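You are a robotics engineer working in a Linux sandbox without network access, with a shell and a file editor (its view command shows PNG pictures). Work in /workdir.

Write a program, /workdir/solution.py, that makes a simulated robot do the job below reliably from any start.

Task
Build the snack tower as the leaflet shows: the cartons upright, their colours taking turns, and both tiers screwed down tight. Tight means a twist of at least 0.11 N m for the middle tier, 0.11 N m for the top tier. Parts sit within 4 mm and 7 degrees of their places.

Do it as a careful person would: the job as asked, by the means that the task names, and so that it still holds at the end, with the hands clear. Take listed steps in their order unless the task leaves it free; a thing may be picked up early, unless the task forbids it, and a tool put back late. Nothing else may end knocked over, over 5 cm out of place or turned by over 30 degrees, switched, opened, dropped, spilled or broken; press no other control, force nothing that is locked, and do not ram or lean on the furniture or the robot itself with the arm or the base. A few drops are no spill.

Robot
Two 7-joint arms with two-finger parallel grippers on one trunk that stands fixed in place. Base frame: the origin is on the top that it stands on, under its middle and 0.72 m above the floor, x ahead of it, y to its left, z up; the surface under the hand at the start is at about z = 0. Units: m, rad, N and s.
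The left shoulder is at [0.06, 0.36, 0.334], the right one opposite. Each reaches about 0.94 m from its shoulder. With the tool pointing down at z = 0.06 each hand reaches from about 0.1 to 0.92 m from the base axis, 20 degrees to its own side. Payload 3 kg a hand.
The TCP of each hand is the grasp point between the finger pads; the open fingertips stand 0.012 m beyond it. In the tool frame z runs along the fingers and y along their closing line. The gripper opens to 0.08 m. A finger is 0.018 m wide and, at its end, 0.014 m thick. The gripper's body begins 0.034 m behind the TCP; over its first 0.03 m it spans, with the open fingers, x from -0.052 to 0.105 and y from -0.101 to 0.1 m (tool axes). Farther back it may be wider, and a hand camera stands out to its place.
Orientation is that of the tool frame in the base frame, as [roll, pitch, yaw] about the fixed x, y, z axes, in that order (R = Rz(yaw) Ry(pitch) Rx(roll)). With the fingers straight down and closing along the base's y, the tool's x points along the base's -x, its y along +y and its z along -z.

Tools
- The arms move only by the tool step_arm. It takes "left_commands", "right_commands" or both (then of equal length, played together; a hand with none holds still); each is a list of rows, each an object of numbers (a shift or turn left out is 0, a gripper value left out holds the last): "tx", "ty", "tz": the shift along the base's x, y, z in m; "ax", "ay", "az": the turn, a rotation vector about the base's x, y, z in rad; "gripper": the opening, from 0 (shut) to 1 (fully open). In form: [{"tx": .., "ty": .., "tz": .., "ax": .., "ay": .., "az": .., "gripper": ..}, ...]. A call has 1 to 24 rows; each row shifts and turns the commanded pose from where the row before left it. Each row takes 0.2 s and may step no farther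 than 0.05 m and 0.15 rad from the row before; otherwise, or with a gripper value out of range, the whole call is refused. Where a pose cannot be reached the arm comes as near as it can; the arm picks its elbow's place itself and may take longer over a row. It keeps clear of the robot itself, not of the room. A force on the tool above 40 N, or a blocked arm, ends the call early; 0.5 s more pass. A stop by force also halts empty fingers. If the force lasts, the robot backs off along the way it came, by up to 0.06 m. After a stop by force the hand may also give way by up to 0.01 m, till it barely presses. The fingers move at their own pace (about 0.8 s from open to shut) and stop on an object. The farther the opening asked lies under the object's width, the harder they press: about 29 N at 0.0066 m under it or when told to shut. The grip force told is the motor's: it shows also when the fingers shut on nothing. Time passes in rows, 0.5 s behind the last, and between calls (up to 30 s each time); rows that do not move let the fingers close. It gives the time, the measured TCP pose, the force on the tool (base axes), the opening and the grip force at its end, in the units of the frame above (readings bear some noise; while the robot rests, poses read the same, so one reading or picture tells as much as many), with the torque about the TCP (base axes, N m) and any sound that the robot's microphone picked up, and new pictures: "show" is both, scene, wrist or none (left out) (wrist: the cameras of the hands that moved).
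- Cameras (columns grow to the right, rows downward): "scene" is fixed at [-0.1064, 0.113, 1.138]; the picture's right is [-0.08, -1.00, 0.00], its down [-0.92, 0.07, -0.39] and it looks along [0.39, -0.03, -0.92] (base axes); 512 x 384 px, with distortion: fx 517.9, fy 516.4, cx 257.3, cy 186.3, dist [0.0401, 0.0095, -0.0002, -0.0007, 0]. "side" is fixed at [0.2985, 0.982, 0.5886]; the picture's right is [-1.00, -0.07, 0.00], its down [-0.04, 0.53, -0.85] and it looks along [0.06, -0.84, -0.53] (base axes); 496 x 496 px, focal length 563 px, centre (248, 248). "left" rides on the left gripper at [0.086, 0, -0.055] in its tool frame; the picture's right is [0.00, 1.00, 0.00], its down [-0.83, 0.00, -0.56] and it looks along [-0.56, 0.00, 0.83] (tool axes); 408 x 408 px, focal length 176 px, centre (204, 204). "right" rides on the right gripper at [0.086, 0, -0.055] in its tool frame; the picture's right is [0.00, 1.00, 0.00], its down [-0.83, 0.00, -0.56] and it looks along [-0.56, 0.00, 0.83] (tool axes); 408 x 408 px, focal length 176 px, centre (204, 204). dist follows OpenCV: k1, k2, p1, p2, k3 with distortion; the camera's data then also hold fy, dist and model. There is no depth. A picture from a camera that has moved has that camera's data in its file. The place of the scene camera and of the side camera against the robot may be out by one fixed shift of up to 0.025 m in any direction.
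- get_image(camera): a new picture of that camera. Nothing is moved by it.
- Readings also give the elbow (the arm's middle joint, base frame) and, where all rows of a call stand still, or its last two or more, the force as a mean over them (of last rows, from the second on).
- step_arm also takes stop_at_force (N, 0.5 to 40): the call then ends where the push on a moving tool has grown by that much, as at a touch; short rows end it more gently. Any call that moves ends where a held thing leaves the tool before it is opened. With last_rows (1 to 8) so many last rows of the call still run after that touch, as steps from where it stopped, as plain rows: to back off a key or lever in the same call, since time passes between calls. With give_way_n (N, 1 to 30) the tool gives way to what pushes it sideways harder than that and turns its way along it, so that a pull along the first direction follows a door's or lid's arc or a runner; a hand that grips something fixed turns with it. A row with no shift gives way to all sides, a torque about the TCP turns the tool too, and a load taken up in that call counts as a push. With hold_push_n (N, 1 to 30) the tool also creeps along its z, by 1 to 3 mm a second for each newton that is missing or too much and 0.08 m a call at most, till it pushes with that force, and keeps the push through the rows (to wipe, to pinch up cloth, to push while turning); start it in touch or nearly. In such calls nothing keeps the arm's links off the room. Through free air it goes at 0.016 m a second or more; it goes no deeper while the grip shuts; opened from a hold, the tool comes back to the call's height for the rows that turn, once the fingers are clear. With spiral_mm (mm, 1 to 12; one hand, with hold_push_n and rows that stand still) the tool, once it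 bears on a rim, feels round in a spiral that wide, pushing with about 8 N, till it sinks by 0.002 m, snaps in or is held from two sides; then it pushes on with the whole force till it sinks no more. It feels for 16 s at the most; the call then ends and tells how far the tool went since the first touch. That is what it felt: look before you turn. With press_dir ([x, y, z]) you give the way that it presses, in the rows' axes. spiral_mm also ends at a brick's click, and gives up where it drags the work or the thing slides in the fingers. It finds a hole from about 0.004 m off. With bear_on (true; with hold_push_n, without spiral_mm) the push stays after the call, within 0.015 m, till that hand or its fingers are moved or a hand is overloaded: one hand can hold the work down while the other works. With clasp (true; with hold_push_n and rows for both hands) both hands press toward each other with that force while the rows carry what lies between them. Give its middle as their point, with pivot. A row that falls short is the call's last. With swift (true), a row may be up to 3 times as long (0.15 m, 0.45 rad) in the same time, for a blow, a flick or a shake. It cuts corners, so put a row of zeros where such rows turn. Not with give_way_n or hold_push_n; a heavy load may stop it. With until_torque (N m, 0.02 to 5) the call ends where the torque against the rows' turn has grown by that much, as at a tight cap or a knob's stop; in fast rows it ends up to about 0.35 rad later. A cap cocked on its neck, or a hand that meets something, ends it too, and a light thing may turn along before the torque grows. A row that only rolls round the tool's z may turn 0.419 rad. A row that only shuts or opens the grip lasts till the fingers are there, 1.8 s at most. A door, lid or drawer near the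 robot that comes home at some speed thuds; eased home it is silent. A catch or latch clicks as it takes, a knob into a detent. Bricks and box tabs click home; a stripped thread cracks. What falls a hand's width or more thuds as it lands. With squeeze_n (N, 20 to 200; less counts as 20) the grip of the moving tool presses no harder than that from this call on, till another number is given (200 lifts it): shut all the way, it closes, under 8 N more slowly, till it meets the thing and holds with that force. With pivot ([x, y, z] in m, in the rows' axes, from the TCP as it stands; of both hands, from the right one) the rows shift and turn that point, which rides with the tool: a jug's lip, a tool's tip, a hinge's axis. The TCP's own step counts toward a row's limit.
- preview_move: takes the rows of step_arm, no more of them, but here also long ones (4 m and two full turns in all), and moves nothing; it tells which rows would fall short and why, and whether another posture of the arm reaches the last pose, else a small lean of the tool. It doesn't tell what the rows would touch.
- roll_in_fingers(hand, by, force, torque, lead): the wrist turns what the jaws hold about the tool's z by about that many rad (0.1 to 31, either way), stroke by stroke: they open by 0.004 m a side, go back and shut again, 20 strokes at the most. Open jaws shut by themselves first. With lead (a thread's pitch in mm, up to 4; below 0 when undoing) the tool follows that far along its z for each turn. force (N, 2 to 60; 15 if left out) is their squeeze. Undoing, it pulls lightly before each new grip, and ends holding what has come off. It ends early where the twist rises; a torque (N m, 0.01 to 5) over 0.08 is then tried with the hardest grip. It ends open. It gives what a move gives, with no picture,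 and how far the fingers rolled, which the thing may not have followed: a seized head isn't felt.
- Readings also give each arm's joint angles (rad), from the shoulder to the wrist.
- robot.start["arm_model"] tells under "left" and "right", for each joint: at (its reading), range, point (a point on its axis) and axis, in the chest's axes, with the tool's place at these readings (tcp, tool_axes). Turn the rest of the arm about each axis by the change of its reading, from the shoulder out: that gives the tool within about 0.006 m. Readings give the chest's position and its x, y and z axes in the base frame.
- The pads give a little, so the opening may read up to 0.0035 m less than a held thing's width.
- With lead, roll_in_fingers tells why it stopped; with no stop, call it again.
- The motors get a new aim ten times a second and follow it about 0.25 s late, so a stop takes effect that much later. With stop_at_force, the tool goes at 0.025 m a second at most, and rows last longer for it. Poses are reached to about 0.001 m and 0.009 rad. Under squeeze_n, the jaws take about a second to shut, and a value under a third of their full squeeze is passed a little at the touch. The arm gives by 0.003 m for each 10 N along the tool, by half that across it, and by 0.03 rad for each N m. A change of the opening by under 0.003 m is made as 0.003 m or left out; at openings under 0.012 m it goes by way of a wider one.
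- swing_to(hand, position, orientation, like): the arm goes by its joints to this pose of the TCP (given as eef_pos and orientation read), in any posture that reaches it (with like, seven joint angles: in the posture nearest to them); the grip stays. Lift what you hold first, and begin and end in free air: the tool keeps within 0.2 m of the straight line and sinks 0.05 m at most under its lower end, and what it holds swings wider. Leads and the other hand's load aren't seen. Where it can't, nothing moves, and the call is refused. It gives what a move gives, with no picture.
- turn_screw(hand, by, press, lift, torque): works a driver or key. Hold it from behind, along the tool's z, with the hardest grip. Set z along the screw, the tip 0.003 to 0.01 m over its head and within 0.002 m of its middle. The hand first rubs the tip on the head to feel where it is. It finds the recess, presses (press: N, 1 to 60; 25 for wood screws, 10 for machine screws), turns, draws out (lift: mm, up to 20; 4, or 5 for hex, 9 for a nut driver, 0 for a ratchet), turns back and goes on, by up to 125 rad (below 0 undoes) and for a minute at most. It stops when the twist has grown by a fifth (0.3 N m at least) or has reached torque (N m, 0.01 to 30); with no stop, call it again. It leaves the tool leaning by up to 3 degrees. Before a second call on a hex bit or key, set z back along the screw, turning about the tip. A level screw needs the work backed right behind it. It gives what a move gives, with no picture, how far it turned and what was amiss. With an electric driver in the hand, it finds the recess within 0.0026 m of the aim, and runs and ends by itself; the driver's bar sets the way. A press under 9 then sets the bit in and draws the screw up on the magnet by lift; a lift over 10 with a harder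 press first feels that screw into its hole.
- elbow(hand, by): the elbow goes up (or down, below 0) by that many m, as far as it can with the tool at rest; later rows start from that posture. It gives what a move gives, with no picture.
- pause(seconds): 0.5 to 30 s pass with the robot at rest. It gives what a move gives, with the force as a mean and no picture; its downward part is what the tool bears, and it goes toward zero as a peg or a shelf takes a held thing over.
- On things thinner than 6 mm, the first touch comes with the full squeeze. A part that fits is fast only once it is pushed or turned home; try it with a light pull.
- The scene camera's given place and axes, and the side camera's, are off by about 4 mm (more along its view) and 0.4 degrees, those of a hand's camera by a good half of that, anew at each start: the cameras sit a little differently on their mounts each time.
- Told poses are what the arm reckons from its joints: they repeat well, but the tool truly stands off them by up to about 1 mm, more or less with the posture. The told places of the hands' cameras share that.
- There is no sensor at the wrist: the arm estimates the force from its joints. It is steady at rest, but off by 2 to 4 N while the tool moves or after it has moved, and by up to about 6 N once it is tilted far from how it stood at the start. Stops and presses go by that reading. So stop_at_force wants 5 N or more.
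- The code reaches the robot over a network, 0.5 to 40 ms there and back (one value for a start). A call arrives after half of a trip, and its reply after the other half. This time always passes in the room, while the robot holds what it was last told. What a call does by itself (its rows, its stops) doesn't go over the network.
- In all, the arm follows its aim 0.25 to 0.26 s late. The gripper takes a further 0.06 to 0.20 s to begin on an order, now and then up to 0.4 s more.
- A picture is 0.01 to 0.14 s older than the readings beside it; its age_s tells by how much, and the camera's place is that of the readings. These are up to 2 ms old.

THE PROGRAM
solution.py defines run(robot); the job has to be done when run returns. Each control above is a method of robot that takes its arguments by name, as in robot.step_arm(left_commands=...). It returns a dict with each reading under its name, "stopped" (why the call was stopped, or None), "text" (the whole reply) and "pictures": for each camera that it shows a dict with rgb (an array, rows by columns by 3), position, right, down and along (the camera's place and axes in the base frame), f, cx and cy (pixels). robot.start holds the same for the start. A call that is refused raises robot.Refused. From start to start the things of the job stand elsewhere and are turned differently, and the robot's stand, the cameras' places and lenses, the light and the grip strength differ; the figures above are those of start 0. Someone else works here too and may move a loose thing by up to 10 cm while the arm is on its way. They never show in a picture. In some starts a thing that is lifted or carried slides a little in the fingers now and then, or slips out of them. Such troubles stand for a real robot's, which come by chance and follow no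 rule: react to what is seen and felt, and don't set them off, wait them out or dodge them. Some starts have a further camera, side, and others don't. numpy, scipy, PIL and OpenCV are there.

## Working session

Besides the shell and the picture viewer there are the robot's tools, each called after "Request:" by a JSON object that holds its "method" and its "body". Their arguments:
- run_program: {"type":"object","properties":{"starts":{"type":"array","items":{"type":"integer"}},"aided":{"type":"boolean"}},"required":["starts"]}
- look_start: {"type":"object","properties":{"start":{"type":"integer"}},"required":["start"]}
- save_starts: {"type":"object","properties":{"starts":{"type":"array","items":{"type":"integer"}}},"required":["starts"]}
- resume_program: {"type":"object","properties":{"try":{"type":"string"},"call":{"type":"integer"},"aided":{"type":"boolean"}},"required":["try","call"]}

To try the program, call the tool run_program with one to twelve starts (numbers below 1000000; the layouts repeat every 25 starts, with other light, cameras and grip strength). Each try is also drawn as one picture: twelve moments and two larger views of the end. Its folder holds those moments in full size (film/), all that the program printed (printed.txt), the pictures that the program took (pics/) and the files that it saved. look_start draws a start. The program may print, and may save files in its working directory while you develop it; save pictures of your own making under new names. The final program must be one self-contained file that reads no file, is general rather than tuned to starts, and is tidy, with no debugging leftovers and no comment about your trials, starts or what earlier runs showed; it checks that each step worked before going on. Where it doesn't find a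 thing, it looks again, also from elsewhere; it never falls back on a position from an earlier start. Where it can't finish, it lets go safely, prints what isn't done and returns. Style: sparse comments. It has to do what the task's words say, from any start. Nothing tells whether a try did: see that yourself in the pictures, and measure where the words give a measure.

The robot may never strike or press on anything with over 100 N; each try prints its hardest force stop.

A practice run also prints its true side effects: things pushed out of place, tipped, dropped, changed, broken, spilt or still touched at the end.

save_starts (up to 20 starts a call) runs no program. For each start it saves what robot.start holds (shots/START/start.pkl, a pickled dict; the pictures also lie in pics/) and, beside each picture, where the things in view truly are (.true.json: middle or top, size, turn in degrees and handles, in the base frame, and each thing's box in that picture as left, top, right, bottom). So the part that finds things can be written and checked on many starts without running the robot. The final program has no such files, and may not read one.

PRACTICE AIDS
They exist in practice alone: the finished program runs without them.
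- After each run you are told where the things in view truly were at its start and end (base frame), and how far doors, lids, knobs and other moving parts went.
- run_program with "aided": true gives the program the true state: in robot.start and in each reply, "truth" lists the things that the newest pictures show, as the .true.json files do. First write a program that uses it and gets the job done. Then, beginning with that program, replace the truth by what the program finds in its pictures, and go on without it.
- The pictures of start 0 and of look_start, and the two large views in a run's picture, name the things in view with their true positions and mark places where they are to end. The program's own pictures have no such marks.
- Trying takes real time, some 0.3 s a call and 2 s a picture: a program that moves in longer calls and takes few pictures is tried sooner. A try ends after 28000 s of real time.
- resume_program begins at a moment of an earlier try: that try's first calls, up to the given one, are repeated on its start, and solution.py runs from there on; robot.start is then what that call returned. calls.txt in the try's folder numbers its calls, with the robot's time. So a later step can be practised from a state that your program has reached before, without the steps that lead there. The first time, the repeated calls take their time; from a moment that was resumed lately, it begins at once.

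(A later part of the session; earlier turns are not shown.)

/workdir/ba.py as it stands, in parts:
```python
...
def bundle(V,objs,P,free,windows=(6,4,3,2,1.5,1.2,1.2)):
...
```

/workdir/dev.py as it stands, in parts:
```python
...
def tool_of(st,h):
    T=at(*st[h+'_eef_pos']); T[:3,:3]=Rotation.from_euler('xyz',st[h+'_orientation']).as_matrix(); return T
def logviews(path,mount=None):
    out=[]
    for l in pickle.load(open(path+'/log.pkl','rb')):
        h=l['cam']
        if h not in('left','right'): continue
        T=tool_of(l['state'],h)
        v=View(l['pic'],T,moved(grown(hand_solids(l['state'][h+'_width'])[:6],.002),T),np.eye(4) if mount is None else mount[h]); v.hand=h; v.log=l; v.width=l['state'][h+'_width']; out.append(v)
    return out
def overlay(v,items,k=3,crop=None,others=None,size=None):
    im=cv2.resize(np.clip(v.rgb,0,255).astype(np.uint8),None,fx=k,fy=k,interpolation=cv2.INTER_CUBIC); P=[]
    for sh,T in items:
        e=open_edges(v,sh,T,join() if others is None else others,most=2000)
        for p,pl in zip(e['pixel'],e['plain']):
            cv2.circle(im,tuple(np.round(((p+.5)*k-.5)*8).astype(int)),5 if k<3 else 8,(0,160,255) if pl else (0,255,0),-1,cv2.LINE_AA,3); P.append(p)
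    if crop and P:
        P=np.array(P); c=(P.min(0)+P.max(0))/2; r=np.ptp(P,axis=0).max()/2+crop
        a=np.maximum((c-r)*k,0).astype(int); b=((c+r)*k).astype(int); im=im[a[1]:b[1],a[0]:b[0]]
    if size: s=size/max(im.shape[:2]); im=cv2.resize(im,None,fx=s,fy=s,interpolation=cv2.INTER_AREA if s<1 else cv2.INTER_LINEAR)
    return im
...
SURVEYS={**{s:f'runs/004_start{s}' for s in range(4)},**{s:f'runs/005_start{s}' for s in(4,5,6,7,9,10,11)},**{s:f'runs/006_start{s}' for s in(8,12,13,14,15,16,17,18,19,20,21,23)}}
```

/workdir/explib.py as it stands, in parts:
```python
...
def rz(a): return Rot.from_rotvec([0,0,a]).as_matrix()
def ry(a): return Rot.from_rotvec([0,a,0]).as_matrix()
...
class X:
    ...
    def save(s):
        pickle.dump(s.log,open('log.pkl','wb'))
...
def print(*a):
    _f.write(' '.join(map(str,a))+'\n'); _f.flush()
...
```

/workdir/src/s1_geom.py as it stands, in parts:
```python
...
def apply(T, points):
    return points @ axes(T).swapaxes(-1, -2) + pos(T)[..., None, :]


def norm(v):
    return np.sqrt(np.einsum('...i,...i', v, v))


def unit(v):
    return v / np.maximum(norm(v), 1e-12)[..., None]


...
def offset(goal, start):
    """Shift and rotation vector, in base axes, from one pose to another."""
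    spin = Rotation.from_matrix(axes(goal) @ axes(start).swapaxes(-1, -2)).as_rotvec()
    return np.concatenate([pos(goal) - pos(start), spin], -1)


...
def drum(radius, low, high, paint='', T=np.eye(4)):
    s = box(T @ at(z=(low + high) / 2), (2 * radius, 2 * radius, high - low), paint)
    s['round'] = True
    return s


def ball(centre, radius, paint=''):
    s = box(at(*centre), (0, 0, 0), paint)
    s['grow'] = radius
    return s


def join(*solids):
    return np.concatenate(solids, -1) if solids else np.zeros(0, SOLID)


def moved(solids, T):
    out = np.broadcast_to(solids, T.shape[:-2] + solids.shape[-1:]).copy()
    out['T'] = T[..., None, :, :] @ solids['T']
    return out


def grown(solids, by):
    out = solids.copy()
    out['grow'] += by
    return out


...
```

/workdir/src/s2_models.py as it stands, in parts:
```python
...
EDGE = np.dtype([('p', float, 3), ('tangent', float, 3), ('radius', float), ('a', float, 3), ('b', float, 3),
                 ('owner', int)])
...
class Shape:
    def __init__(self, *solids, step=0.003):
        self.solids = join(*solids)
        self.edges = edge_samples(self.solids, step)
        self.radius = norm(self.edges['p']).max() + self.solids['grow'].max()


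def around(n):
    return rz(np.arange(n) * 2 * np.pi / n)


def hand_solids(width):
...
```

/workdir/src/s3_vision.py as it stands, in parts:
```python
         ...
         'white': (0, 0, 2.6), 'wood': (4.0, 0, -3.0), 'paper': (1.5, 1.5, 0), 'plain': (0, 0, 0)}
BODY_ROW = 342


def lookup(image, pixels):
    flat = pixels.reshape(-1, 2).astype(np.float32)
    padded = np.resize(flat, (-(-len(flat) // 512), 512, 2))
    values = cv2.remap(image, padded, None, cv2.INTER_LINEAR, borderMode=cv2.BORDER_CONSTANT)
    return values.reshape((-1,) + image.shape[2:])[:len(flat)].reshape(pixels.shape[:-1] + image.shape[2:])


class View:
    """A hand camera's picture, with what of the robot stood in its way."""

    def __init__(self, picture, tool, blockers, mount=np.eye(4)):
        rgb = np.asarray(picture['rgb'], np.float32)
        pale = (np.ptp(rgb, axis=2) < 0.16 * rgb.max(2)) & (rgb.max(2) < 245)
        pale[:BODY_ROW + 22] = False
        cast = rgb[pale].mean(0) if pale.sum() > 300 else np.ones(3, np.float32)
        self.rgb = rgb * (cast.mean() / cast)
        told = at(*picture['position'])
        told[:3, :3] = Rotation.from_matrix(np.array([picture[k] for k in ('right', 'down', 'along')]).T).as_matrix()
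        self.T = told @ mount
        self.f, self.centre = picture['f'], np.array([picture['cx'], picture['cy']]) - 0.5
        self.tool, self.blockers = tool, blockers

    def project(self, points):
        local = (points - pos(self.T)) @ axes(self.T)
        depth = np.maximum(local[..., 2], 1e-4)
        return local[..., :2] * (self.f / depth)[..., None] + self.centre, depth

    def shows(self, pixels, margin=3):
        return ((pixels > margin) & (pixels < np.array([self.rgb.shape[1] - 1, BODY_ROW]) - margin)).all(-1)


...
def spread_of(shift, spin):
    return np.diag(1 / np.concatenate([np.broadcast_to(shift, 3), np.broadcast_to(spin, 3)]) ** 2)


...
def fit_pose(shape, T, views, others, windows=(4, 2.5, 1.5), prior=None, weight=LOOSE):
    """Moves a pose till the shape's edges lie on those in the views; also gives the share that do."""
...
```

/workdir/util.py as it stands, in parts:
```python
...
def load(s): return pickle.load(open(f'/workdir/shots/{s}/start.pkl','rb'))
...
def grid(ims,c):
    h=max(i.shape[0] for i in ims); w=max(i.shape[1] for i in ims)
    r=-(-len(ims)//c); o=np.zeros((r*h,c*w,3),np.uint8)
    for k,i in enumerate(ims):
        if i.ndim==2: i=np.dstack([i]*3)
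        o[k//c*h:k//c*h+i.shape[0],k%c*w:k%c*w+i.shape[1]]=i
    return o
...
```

```bash
cd /workdir && cat > t2.py <<'E'
from dev import *
Cs=[inv(v.tool)@v.T for s in SURVEYS for v in logviews(SURVEYS[s])]
C=np.mean(Cs,0); print(C)
for s in (0,4,8,12,13):
    W=logviews(SURVEYS[s])
    for h in('left','right'):
        o=np.array([offset(v.T@inv(C),v.tool) for v in W if v.hand==h])*1000; print(s,h,o.mean(0).round(1),o.std(0).round(2))
W=logviews('runs/005_start33')
for v in W[:24:2]: print((offset(v.T@inv(C),v.tool)*1000).round(1), pos(v.tool), v.tool[:3,2].round(1), v.log['pic']['age_s'])
print(W[0].log['state']['chest position'],W[0].log['state']['chest axes'])
E
time python t2.py
```

```text
[[-0.0002 -0.8269 -0.5624  0.0856]
 [ 1.     -0.0002 -0.0001  0.    ]
 [-0.0001 -0.5624  0.8269 -0.0546]
 [ 0.      0.      0.      1.    ]]
0 left [-0.9  0.5  0.3  0.2  0.7  1.3] [0.09 0.12 0.12 0.34 0.45 0.53]
0 right [-0.9  0.4 -0.3 -0.4  0.4  0.9] [0.2  0.15 0.06 0.76 0.61 0.59]
4 left [ 0.6 -0.4  0.3 -0.4 -0.1 -0.8] [0.16 0.15 0.15 0.66 0.53 0.64]
4 right [ 0.7 -0.5 -0.3 -0.1 -0.1 -1. ] [0.12 0.1  0.14 0.35 0.28 0.54]
8 left [ 0.9 -0.7  0.3  0.3 -0.5  1.4] [0.12 0.18 0.15 0.75 0.76 0.48]
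8 right [ 0.7 -0.5 -0.3  0.7 -1.1  1.4] [0.14 0.14 0.14 0.68 0.51 0.5 ]
12 left [ 0.1  0.7  0.2  0.  -0.7 -0.8] [0.15 0.09 0.19 0.5  0.3  0.54]
12 right [ 0.1  0.6 -0.2 -0.2 -0.6 -0.6] [0.1  0.14 0.18 0.57 0.64 0.7 ]
13 left [ 1.   0.4  0.5  0.3 -0.2 -2.1] [0.16 0.24 0.17 0.55 0.37 0.24]
13 right [ 1.   0.5 -0.4  0.7  0.3 -2. ] [0.14 0.13 0.11 0.44 0.63 0.63]
[ 0.6  0.7 -0.6  0.8 -0.6 -1. ] [ 0.4002 -0.0002  0.2506] [ 0. -0. -1.] 0.022
[ 0.8  0.9 -0.2  0.1 -0.2  1. ] [ 0.3525 -0.0033  0.1897] [ 0. -0. -1.] 0.029
[ 0.8  0.8 -0.1  0.5 -0.6  0.3] [ 0.3433 -0.0029  0.15  ] [-0.3 -0.  -1. ] 0.033
[ 0.7  0.8 -0.2  0.9  0.1  1.3] [ 0.3581 -0.0117  0.1502] [ 0.  0. -1.] 0.027
[ 0.8  0.8 -0.1 -0.2 -0.4  0.3] [0.3593 0.0048 0.1503] [-0.  0. -1.] 0.044
[ 0.7  0.9 -0.7 -0.2 -1.5  0.4] [ 0.3505 -0.2191  0.1105] [-0. -0. -1.] 0.038
[ 0.8  1.  -0.1  0.8 -0.7  0.1] [ 0.339  -0.2328  0.1098] [-0. -0. -1.] 0.032
[ 0.7  0.7 -0.2  0.1 -0.7  0.4] [ 0.3331 -0.2167  0.1099] [-0.  0. -1.] 0.036
[ 0.8  0.8 -0.3  1.2  0.4  0.3] [ 0.4927 -0.1939  0.081 ] [ 0. -0. -1.] 0.024
[ 0.7  0.6 -0.3  0.1 -0.9  1.4] [ 0.4981 -0.2089  0.0801] [-0. -0. -1.] 0.051
[ 0.8  0.6 -0.3 -0.2 -1.2 -0. ] [ 0.5053 -0.204   0.0844] [-0.1  0.1 -1. ] 0.035
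[ 0.7  0.7 -0.2  0.1  0.1  1.5] [ 0.4411 -0.3633  0.1197] [-0.2 -0.1 -1. ] 0.042
[0.0003, -0.0001, 0.334] [[1.0, 0.0, 0.0], [0.0, 1.0, 0.0], [0.0, 0.0, 1.0]]
real	0m11.993s
user	0m11.702s
sys	0m0.270s
```

```bash
cd /workdir
python - <<'E'
import re
s=open('/workdir/src/s3_vision.py').read()
s=s.replace("def __init__(self, picture, tool, blockers, mount=np.eye(4)):","def __init__(self, picture, blockers, skew=np.eye(4)):")
s=s.replace("        self.T = told @ mount\n","        self.T, self.tool = told @ skew, told @ inv(MOUNT)\n")
s=s.replace("        self.tool, self.blockers = tool, blockers\n","        self.blockers, self.last_row = blockers, BODY_ROW\n")
s=s.replace("np.array([self.rgb.shape[1] - 1, BODY_ROW])","np.array([self.rgb.shape[1] - 1, self.last_row])")
s=s.replace("BODY_ROW = 342\n","BODY_ROW = 342\nMOUNT = at(0.0856, 0, -0.0546) @ ry(-34.22 * DEG) @ rz(np.pi / 2)\n")
s+='''

def camera_skew(pictures, width):
    """How a hand camera sits off its told place, from where it sees its own fingers."""
    views = [View(picture, join()) for picture in pictures]
    for view in views:
        view.T, view.last_row = MOUNT, view.rgb.shape[0]
    fingers = finger_shape(width, inv(MOUNT))
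    starts = [MOUNT @ at(x, y) for x in (-0.002, 0.002) for y in (-0.002, 0.002)]
    T, quality = max((fit_pose(fingers, T, views, join(), (6, 4, 2.5, 1.5, 1), MOUNT, spread_of(0.003, 0.0012))
                      for T in starts), key=lambda fit: fit[1])
    return inv(T) @ MOUNT if quality > 0.3 else np.eye(4)
'''
open('/workdir/src/s3_vision.py','w').write(s)
s=open('/workdir/src/s2_models.py').read()
s+='''

def finger_shape(width, frame):
    lines = np.array([[8.7, 12.8, 9.9, 8.8, 9.3, 10.0], [8.9, 13.7, -4.0, 8.9, 13.6, 8.2],
                      [8.9, 8.3, 8.2, 9.0, 8.6, -3.7], [7.0, 7.5, -5.2, -7.0, 7.9, -5.0],
                      [10.3, 23.6, -21.0, 8.8, 15.8, -6.7], [10.1, 24.0, -31.6, 10.2, 24.2, -22.9],
                      [-8.9, 8.0, -6.6, -10.6, 15.0, -18.7]]).reshape(-1, 2, 3) / 1000 + (0, width / 2, 0)
    lines = apply(frame, np.concatenate([lines[:, ::-1], lines * (1, -1, 1)]))
    shape = Shape(ball((0, 0, -1), 0.001, 'white'))
    shape.edges = np.zeros(len(lines) * 7, EDGE)
    shape.edges['p'] = np.linspace(lines[:, 0], lines[:, 1], 7, axis=1).reshape(-1, 3)
    shape.edges['tangent'] = np.repeat(unit(lines[:, 1] - lines[:, 0]), 7, 0)
    return shape


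BIG, SMALL = np.array([0.048, 0.022, 0.088]), np.array([0.038, 0.017, 0.056])
CARTONS = {'red': BIG, 'teal': BIG, 'pink': SMALL, 'yellow': SMALL}
BASE_POCKETS = around(6) @ at(0, 0.061, 0.020)
MIDDLE_POCKETS = around(4) @ at(0, 0.048, 0.0045)
POCKET_DEPTH = 0.012
BASE_SEAT, MIDDLE_SEAT, SCREW = 0.112, 0.066, 0.012
HOLES = around(3) @ at(0, 0.0135, 0.035)
HOOP_RADIUS, HOOP_HEIGHT = 0.080, 0.022
HEAD, STICK = 0.0107, 0.0655
BOARD = 0.008

SHAPES = {name: Shape(box(at(), size, name)) for name, size in CARTONS.items()}
SHAPES['base'] = Shape(drum(0.097, 0.001, 0.018, 'yellow'), drum(0.093, 0, 0.020),
                       box(BASE_POCKETS @ at(z=0.0055), (0.0548, 0.0283, 0.011), 'brown'),
                       drum(0.016, 0.020, BASE_SEAT, 'beige'), drum(0.004, BASE_SEAT, BASE_SEAT + SCREW))
SHAPES['middle'] = Shape(drum(0.072, 0.0035, 0.0045, 'beige'), drum(0.066, 0, 0.004),
                         box(MIDDLE_POCKETS @ at(z=0.0059), (0.0451, 0.024, 0.0118), 'brown'),
                         drum(0.0147, 0.0045, 0.065, 'beige'), drum(0.004, 0.065, MIDDLE_SEAT + SCREW))
SHAPES['top'] = Shape(drum(0.056, 0.0035, 0.0045, 'beige'), drum(0.050, 0, 0.004), drum(0.020, 0.0045, 0.035, 'beige'),
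                      drum(0.0023, -0.0014, -0.0013, 'brown', HOLES))
SHAPES['lollipop'] = Shape(ball((0, 0, 0), HEAD, 'orange'), drum(0.0072, -0.014, -0.004), drum(0.0045, -0.024, -0.014),
                           drum(0.0018, 0.0012 - STICK, -0.022, 'white'), step=0.002)
SHAPES['holder'] = Shape(box(at(z=0.01), (0.0237, 0.14, 0.02), 'plain'),
                         drum(0.0026, 0.0186, 0.0187, 'brown', at(y=np.array([-0.057, 0, 0.057]))))
'''
open('/workdir/src/s2_models.py','w').write(s)
s=open('/workdir/dev.py').read()
a=s.index('def logviews'); b=s.index('def overlay')
s=s[:a]+'''def logviews(path,cal=True):
    out=[]; L=[l for l in pickle.load(open(path+'/log.pkl','rb')) if l['cam'] in('left','right')]
    f=path+'/skew.pkl'
    if not os.path.exists(f): pickle.dump({h:camera_skew([l['pic'] for l in L if l['cam']==h][:6],.08) for h in set(l['cam'] for l in L)},open(f,'wb'))
    sk=pickle.load(open(f,'rb'))
    for l in L:
        h=l['cam']; st=l['state']; o='left' if h=='right' else 'right'
        B=moved(grown(hand_solids(st[h+'_width'])[:6],.002),tool_of(st,h))
        if 'arm_solids' in globals(): B=join(B,arm_solids(o,np.array([st[o+'_joint angles']]),hand_solids(st[o+'_width']))[0])
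        v=View(l['pic'],B,sk[h] if cal else np.eye(4)); v.hand=h; v.log=l; v.width=st[h+'_width']; v.skew=sk[h]; out.append(v)
    return out
def orthos(V,z,res=.002,x=(.8,0),y=(.8,-.85)):
    X,Y=np.meshgrid(np.arange(x[0],x[1],-res),np.arange(y[0],y[1],-res),indexing='ij'); P=np.stack([X,Y,X*0+z],-1); A=[]
    for v in V:
        px,d=v.project(P); im=lookup(v.rgb,px); im[~v.shows(px)|((px[...,1]>245)&(np.abs(px[...,0]-204)>60))|(d<.05)]=np.nan; A.append(im)
    A=np.sort(np.array(A),0); n=(~np.isnan(A)).sum(0)
    return np.nan_to_num(np.take_along_axis(A,(n//2)[None].clip(0,len(V)-1),0)[0]).clip(0,255).astype(np.uint8)
'''+s[b:]
open('/workdir/dev.py','w').write(s)
E
cat > t2.py <<'E'
from dev import *
V=logviews('runs/005_start33'); print((offset(V[0].skew,np.eye(4))*1000).round(1))
ims=[]
for s in sorted(SURVEYS):
    V=logviews(SURVEYS[s]); t=V[-1].log['truth'][0]; T0=at(*t['centre'][:2])@rz(t['yaw']*DEG); o=[]
    for h in('left','right'):
        W=[v for v in V if v.hand==h]
        fits=[fit_pose(SHAPES['base'],T0,[v],join()) for v in W if norm(pos(v.T)-pos(T0))<.42]
        o.append(f"{(offset(W[0].skew,np.eye(4))*1000).round(1)[:3]} "+' '.join(str((offset(T,T0)[:3]*1000).round(1))+f'{q:.1f}' for T,q in fits[-2:]))
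    if s<8: print(s,*o)
    im=orthos(V,.008,.004); cv2.putText(im,str(s),(2,14),0,.5,(255,255,0)); ims.append(im)
save('a',grid(ims,4))
E
time python t2.py
```

```text
[ 0.9 -1.4  0.1  0.8 -0.5 -1.6]
0 [ 3.8  0.1 -2.2] [-2.1  0.3 -1.8]0.8 [-1.9  0.3 -1.4]0.8 [0.8 1.5 3.5] [-1.   1.2 -2.3]0.8 [-1.   0.4 -2.8]0.8
1 [-1.1  1.8 -0.6] [-1.6 -1.3 -0. ]0.8 [-1.6 -1.3  0.1]0.8 [ 0.4  1.5 -1.7] [-0.5  0.7 -2. ]0.9 [-0.2  2.  -1.4]0.8
2 [-0.1  0.9  1.8] [ 0.5  0.9 -1.7]0.8 [ 0.6  0.9 -1.8]0.8 [-0.8  0.9 -2.1] [ 2.7  0.7 -1.1]0.9 [ 1.7  1.8 -1.1]0.8
3 [ 0.3 -1.6 -0.7] [ 1.1  1.7 -1.1]0.9 [ 1.2  1.7 -1. ]0.9 [ 1.2  1.4 -1.4] [ 0.7  0.3 -1.5]0.8 [ 1.2  0.6 -1.7]0.9
4 [-0.7 -2.1  2.4] [ 1.3  0.3 -0.4]0.8 [-0.2  1.2 -0.4]0.9 [-0.3 -2.9  1.1] [ 1.2  0.3 -2.6]0.8
5 [ 1.   2.  -1.5] [ 0.5  0.5 -2.3]0.8 [-0.1  2.2 -0.8]0.9 [-0.5  0.2  4. ] [ 1.1  1.4 -2.2]0.8 [ 0.2  3.4 -4.7]0.8
6 [ 1.1  1.1 -5.5] [-0.8 -0.9 -1.7]0.8 [ 0.3 -1.3 -0.9] [ 0.5 -2.4 -1.4]0.9 [ 0.9 -1.7 -1.3]0.8
7 [-0.6  1.4 -1.7] [ 0.5  1.1 -1.4]0.8 [-0.9  2.  -1.9]0.8 [-0.8  1.1 -3.2] [-0.8  1.2 -1.6]0.8 [-0.9  1.  -1.3]0.8
real	0m28.621s
user	0m27.995s
sys	0m0.230s
```

View /workdir/v/a.png

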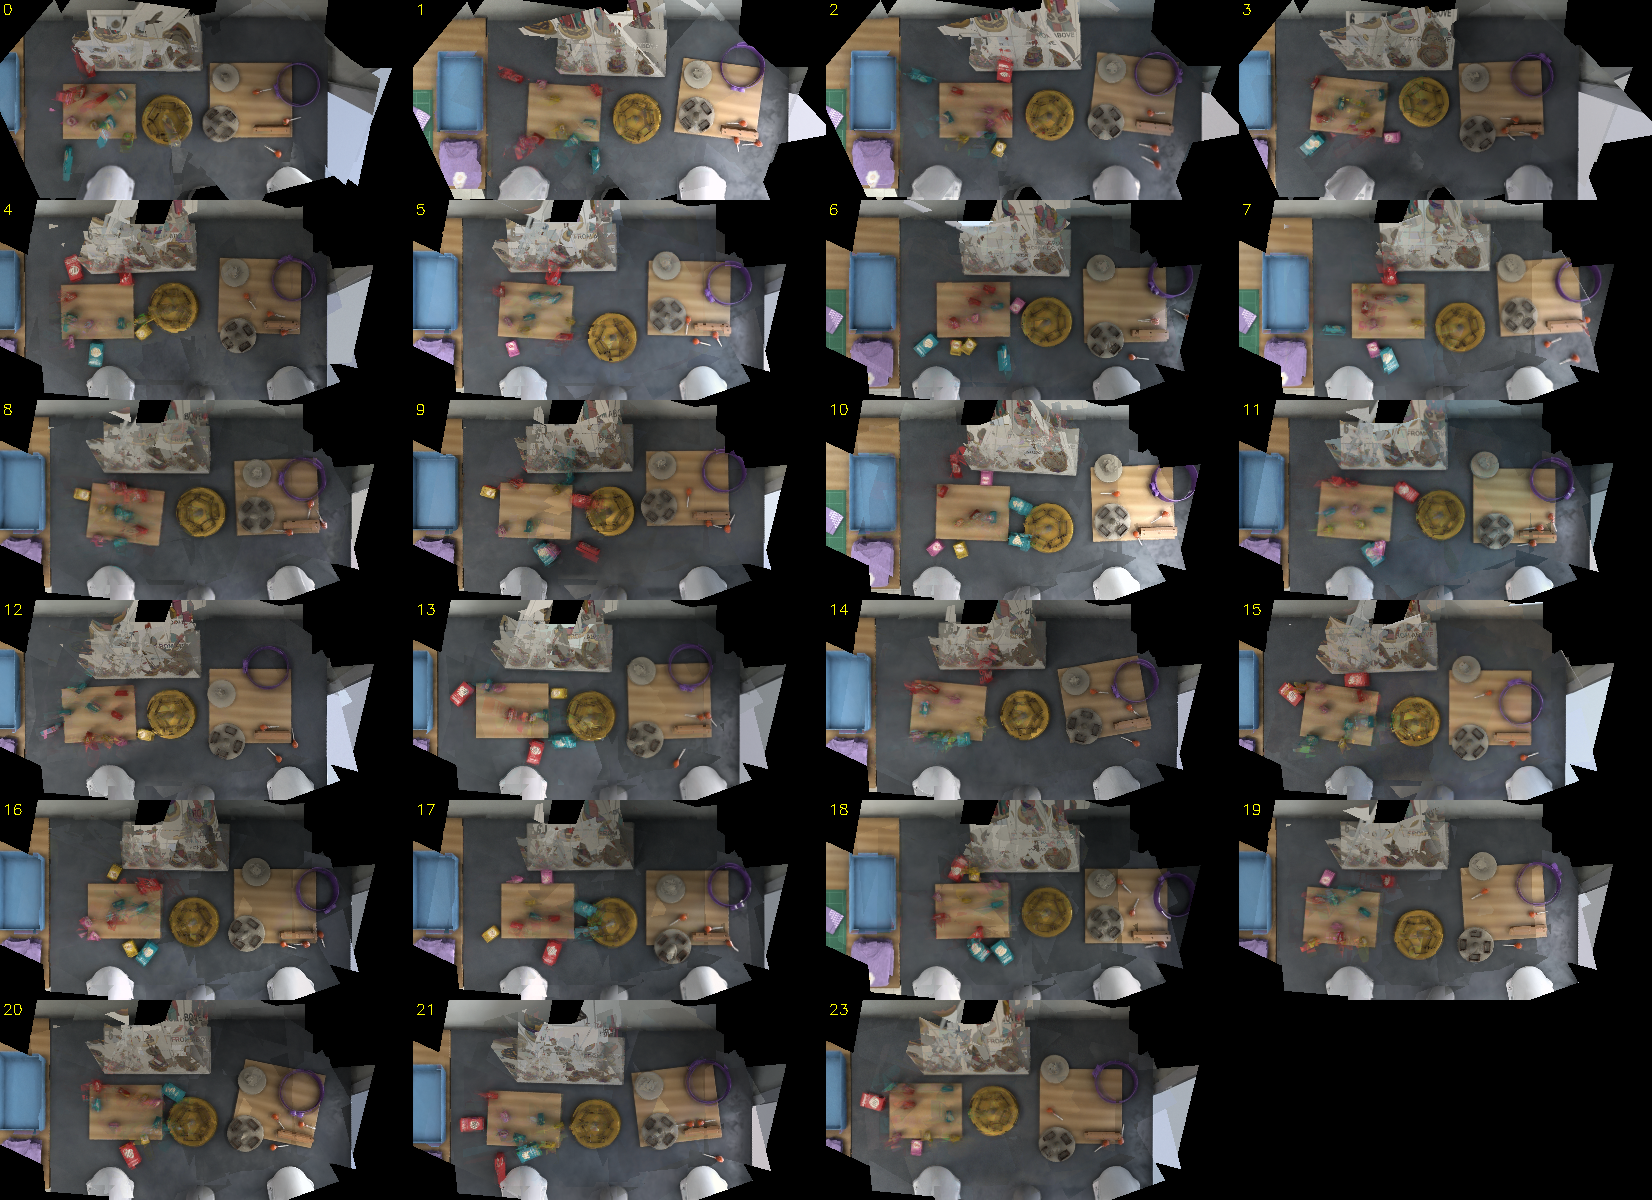

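```bash
cd /workdir && cat > t2.py <<'E'
import ba
from ba import *
P=dict(W=.42,L=.297,a=.060,z0=.002,lw=.29,ll=.22,rw=.33,rl=.30)
def shapes(P):
    g=type('G',(),P)
    return dict(leaf=box(at(z=g.z0)@ry(-g.a*1000*DEG)@at(g.L/2,0,-.001),(g.L,g.W,.002),'paper'),
      lb=box(at(z=.004),(g.ll,g.lw,.008),'wood'),rb=box(at(z=.004),(g.rl,g.rw,.008),'wood'))
ba.shapes=shapes
ims=[]
for s,objs in ((12,[('leaf',at(.488,.208)),('lb',at(.342,.404)),('rb',at(.378,-.198))]),(8,[('leaf',at(.512,.17)),('lb',at(.34,.302)@rz(-.1)),('rb',at(.412,-.308)@rz(.04))])):
    V=logviews(SURVEYS[s])
    objs=[(k,fit_pose(Shape(shapes(P)[k]),T,V,join(),(10,6,4),weight=spread_of([.02,.02,.0003],[.001,.001,.2]))[0]) for k,T in objs]
    objs,m=bundle(V,objs,P,[k for k in P if k!='z0'],(10,8,6,4,3,2,1.5))
    ims+=[overlay(V[i],[(Shape(shapes(P)[k],step=.008),T) for k,T in objs],1) for i in (2,3,5,7,9,11)]
save('a',grid(ims,4))
for s in (0,3,4,12,15,23,19,13):
    im=orthos(logviews(SURVEYS[s]),0,.002,(.4,.25)).astype(float).mean(0); y=np.arange(.8,-.85,-.002)
    r=im[:,0]-im[:,2]; k=np.argmax((r[:-3]-r[3:])[:130]); l=im.sum(1); j=640+np.argmax((l[3:]-l[:-3])[640:])
    print(s,y[k+1].round(3),y[j+1].round(3),(y[k]-y[j]).round(3))
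E
time python t2.py | grep -v '^[0-9.]* [0-9.]* \['
```

```text
{'W': 419.75, 'L': 297.0, 'a': 60.07, 'lw': 291.72, 'll': 217.77, 'rw': 330.17, 'rl': 305.71}
dv [0.2048 0.1854 0.0459 0.3283 0.3275 0.2551]
leaf [ 0.4886  0.213  -0.0031] 1.3 0.5
lb [0.3444 0.4065 0.0046] 3.1 2.4
rb [ 0.377  -0.201  -0.0067] 0.0 0.1
{'W': 421.56, 'L': 297.0, 'a': 60.13, 'lw': 291.19, 'll': 221.96, 'rw': 330.17, 'rl': 298.81}
dv [0.0933 0.1545 0.0409 0.2015 0.094  0.1882]
leaf [ 0.5103  0.1753 -0.0006] -0.6 0.1
lb [0.3451 0.3007 0.0059] -6.5 3.5
rb [ 0.4144 -0.3058 -0.003 ] 2.2 0.3
0 0.708 -0.51 1.218
3 0.658 -0.56 1.218
4 0.706 -0.512 1.218
12 0.706 -0.51 1.216
15 0.708 -0.51 1.218
23 0.706 -0.51 1.216
19 0.658 -0.562 1.22
13 0.708 -0.51 1.218
real	0m7.206s
user	0m8.006s
sys	0m0.288s
```

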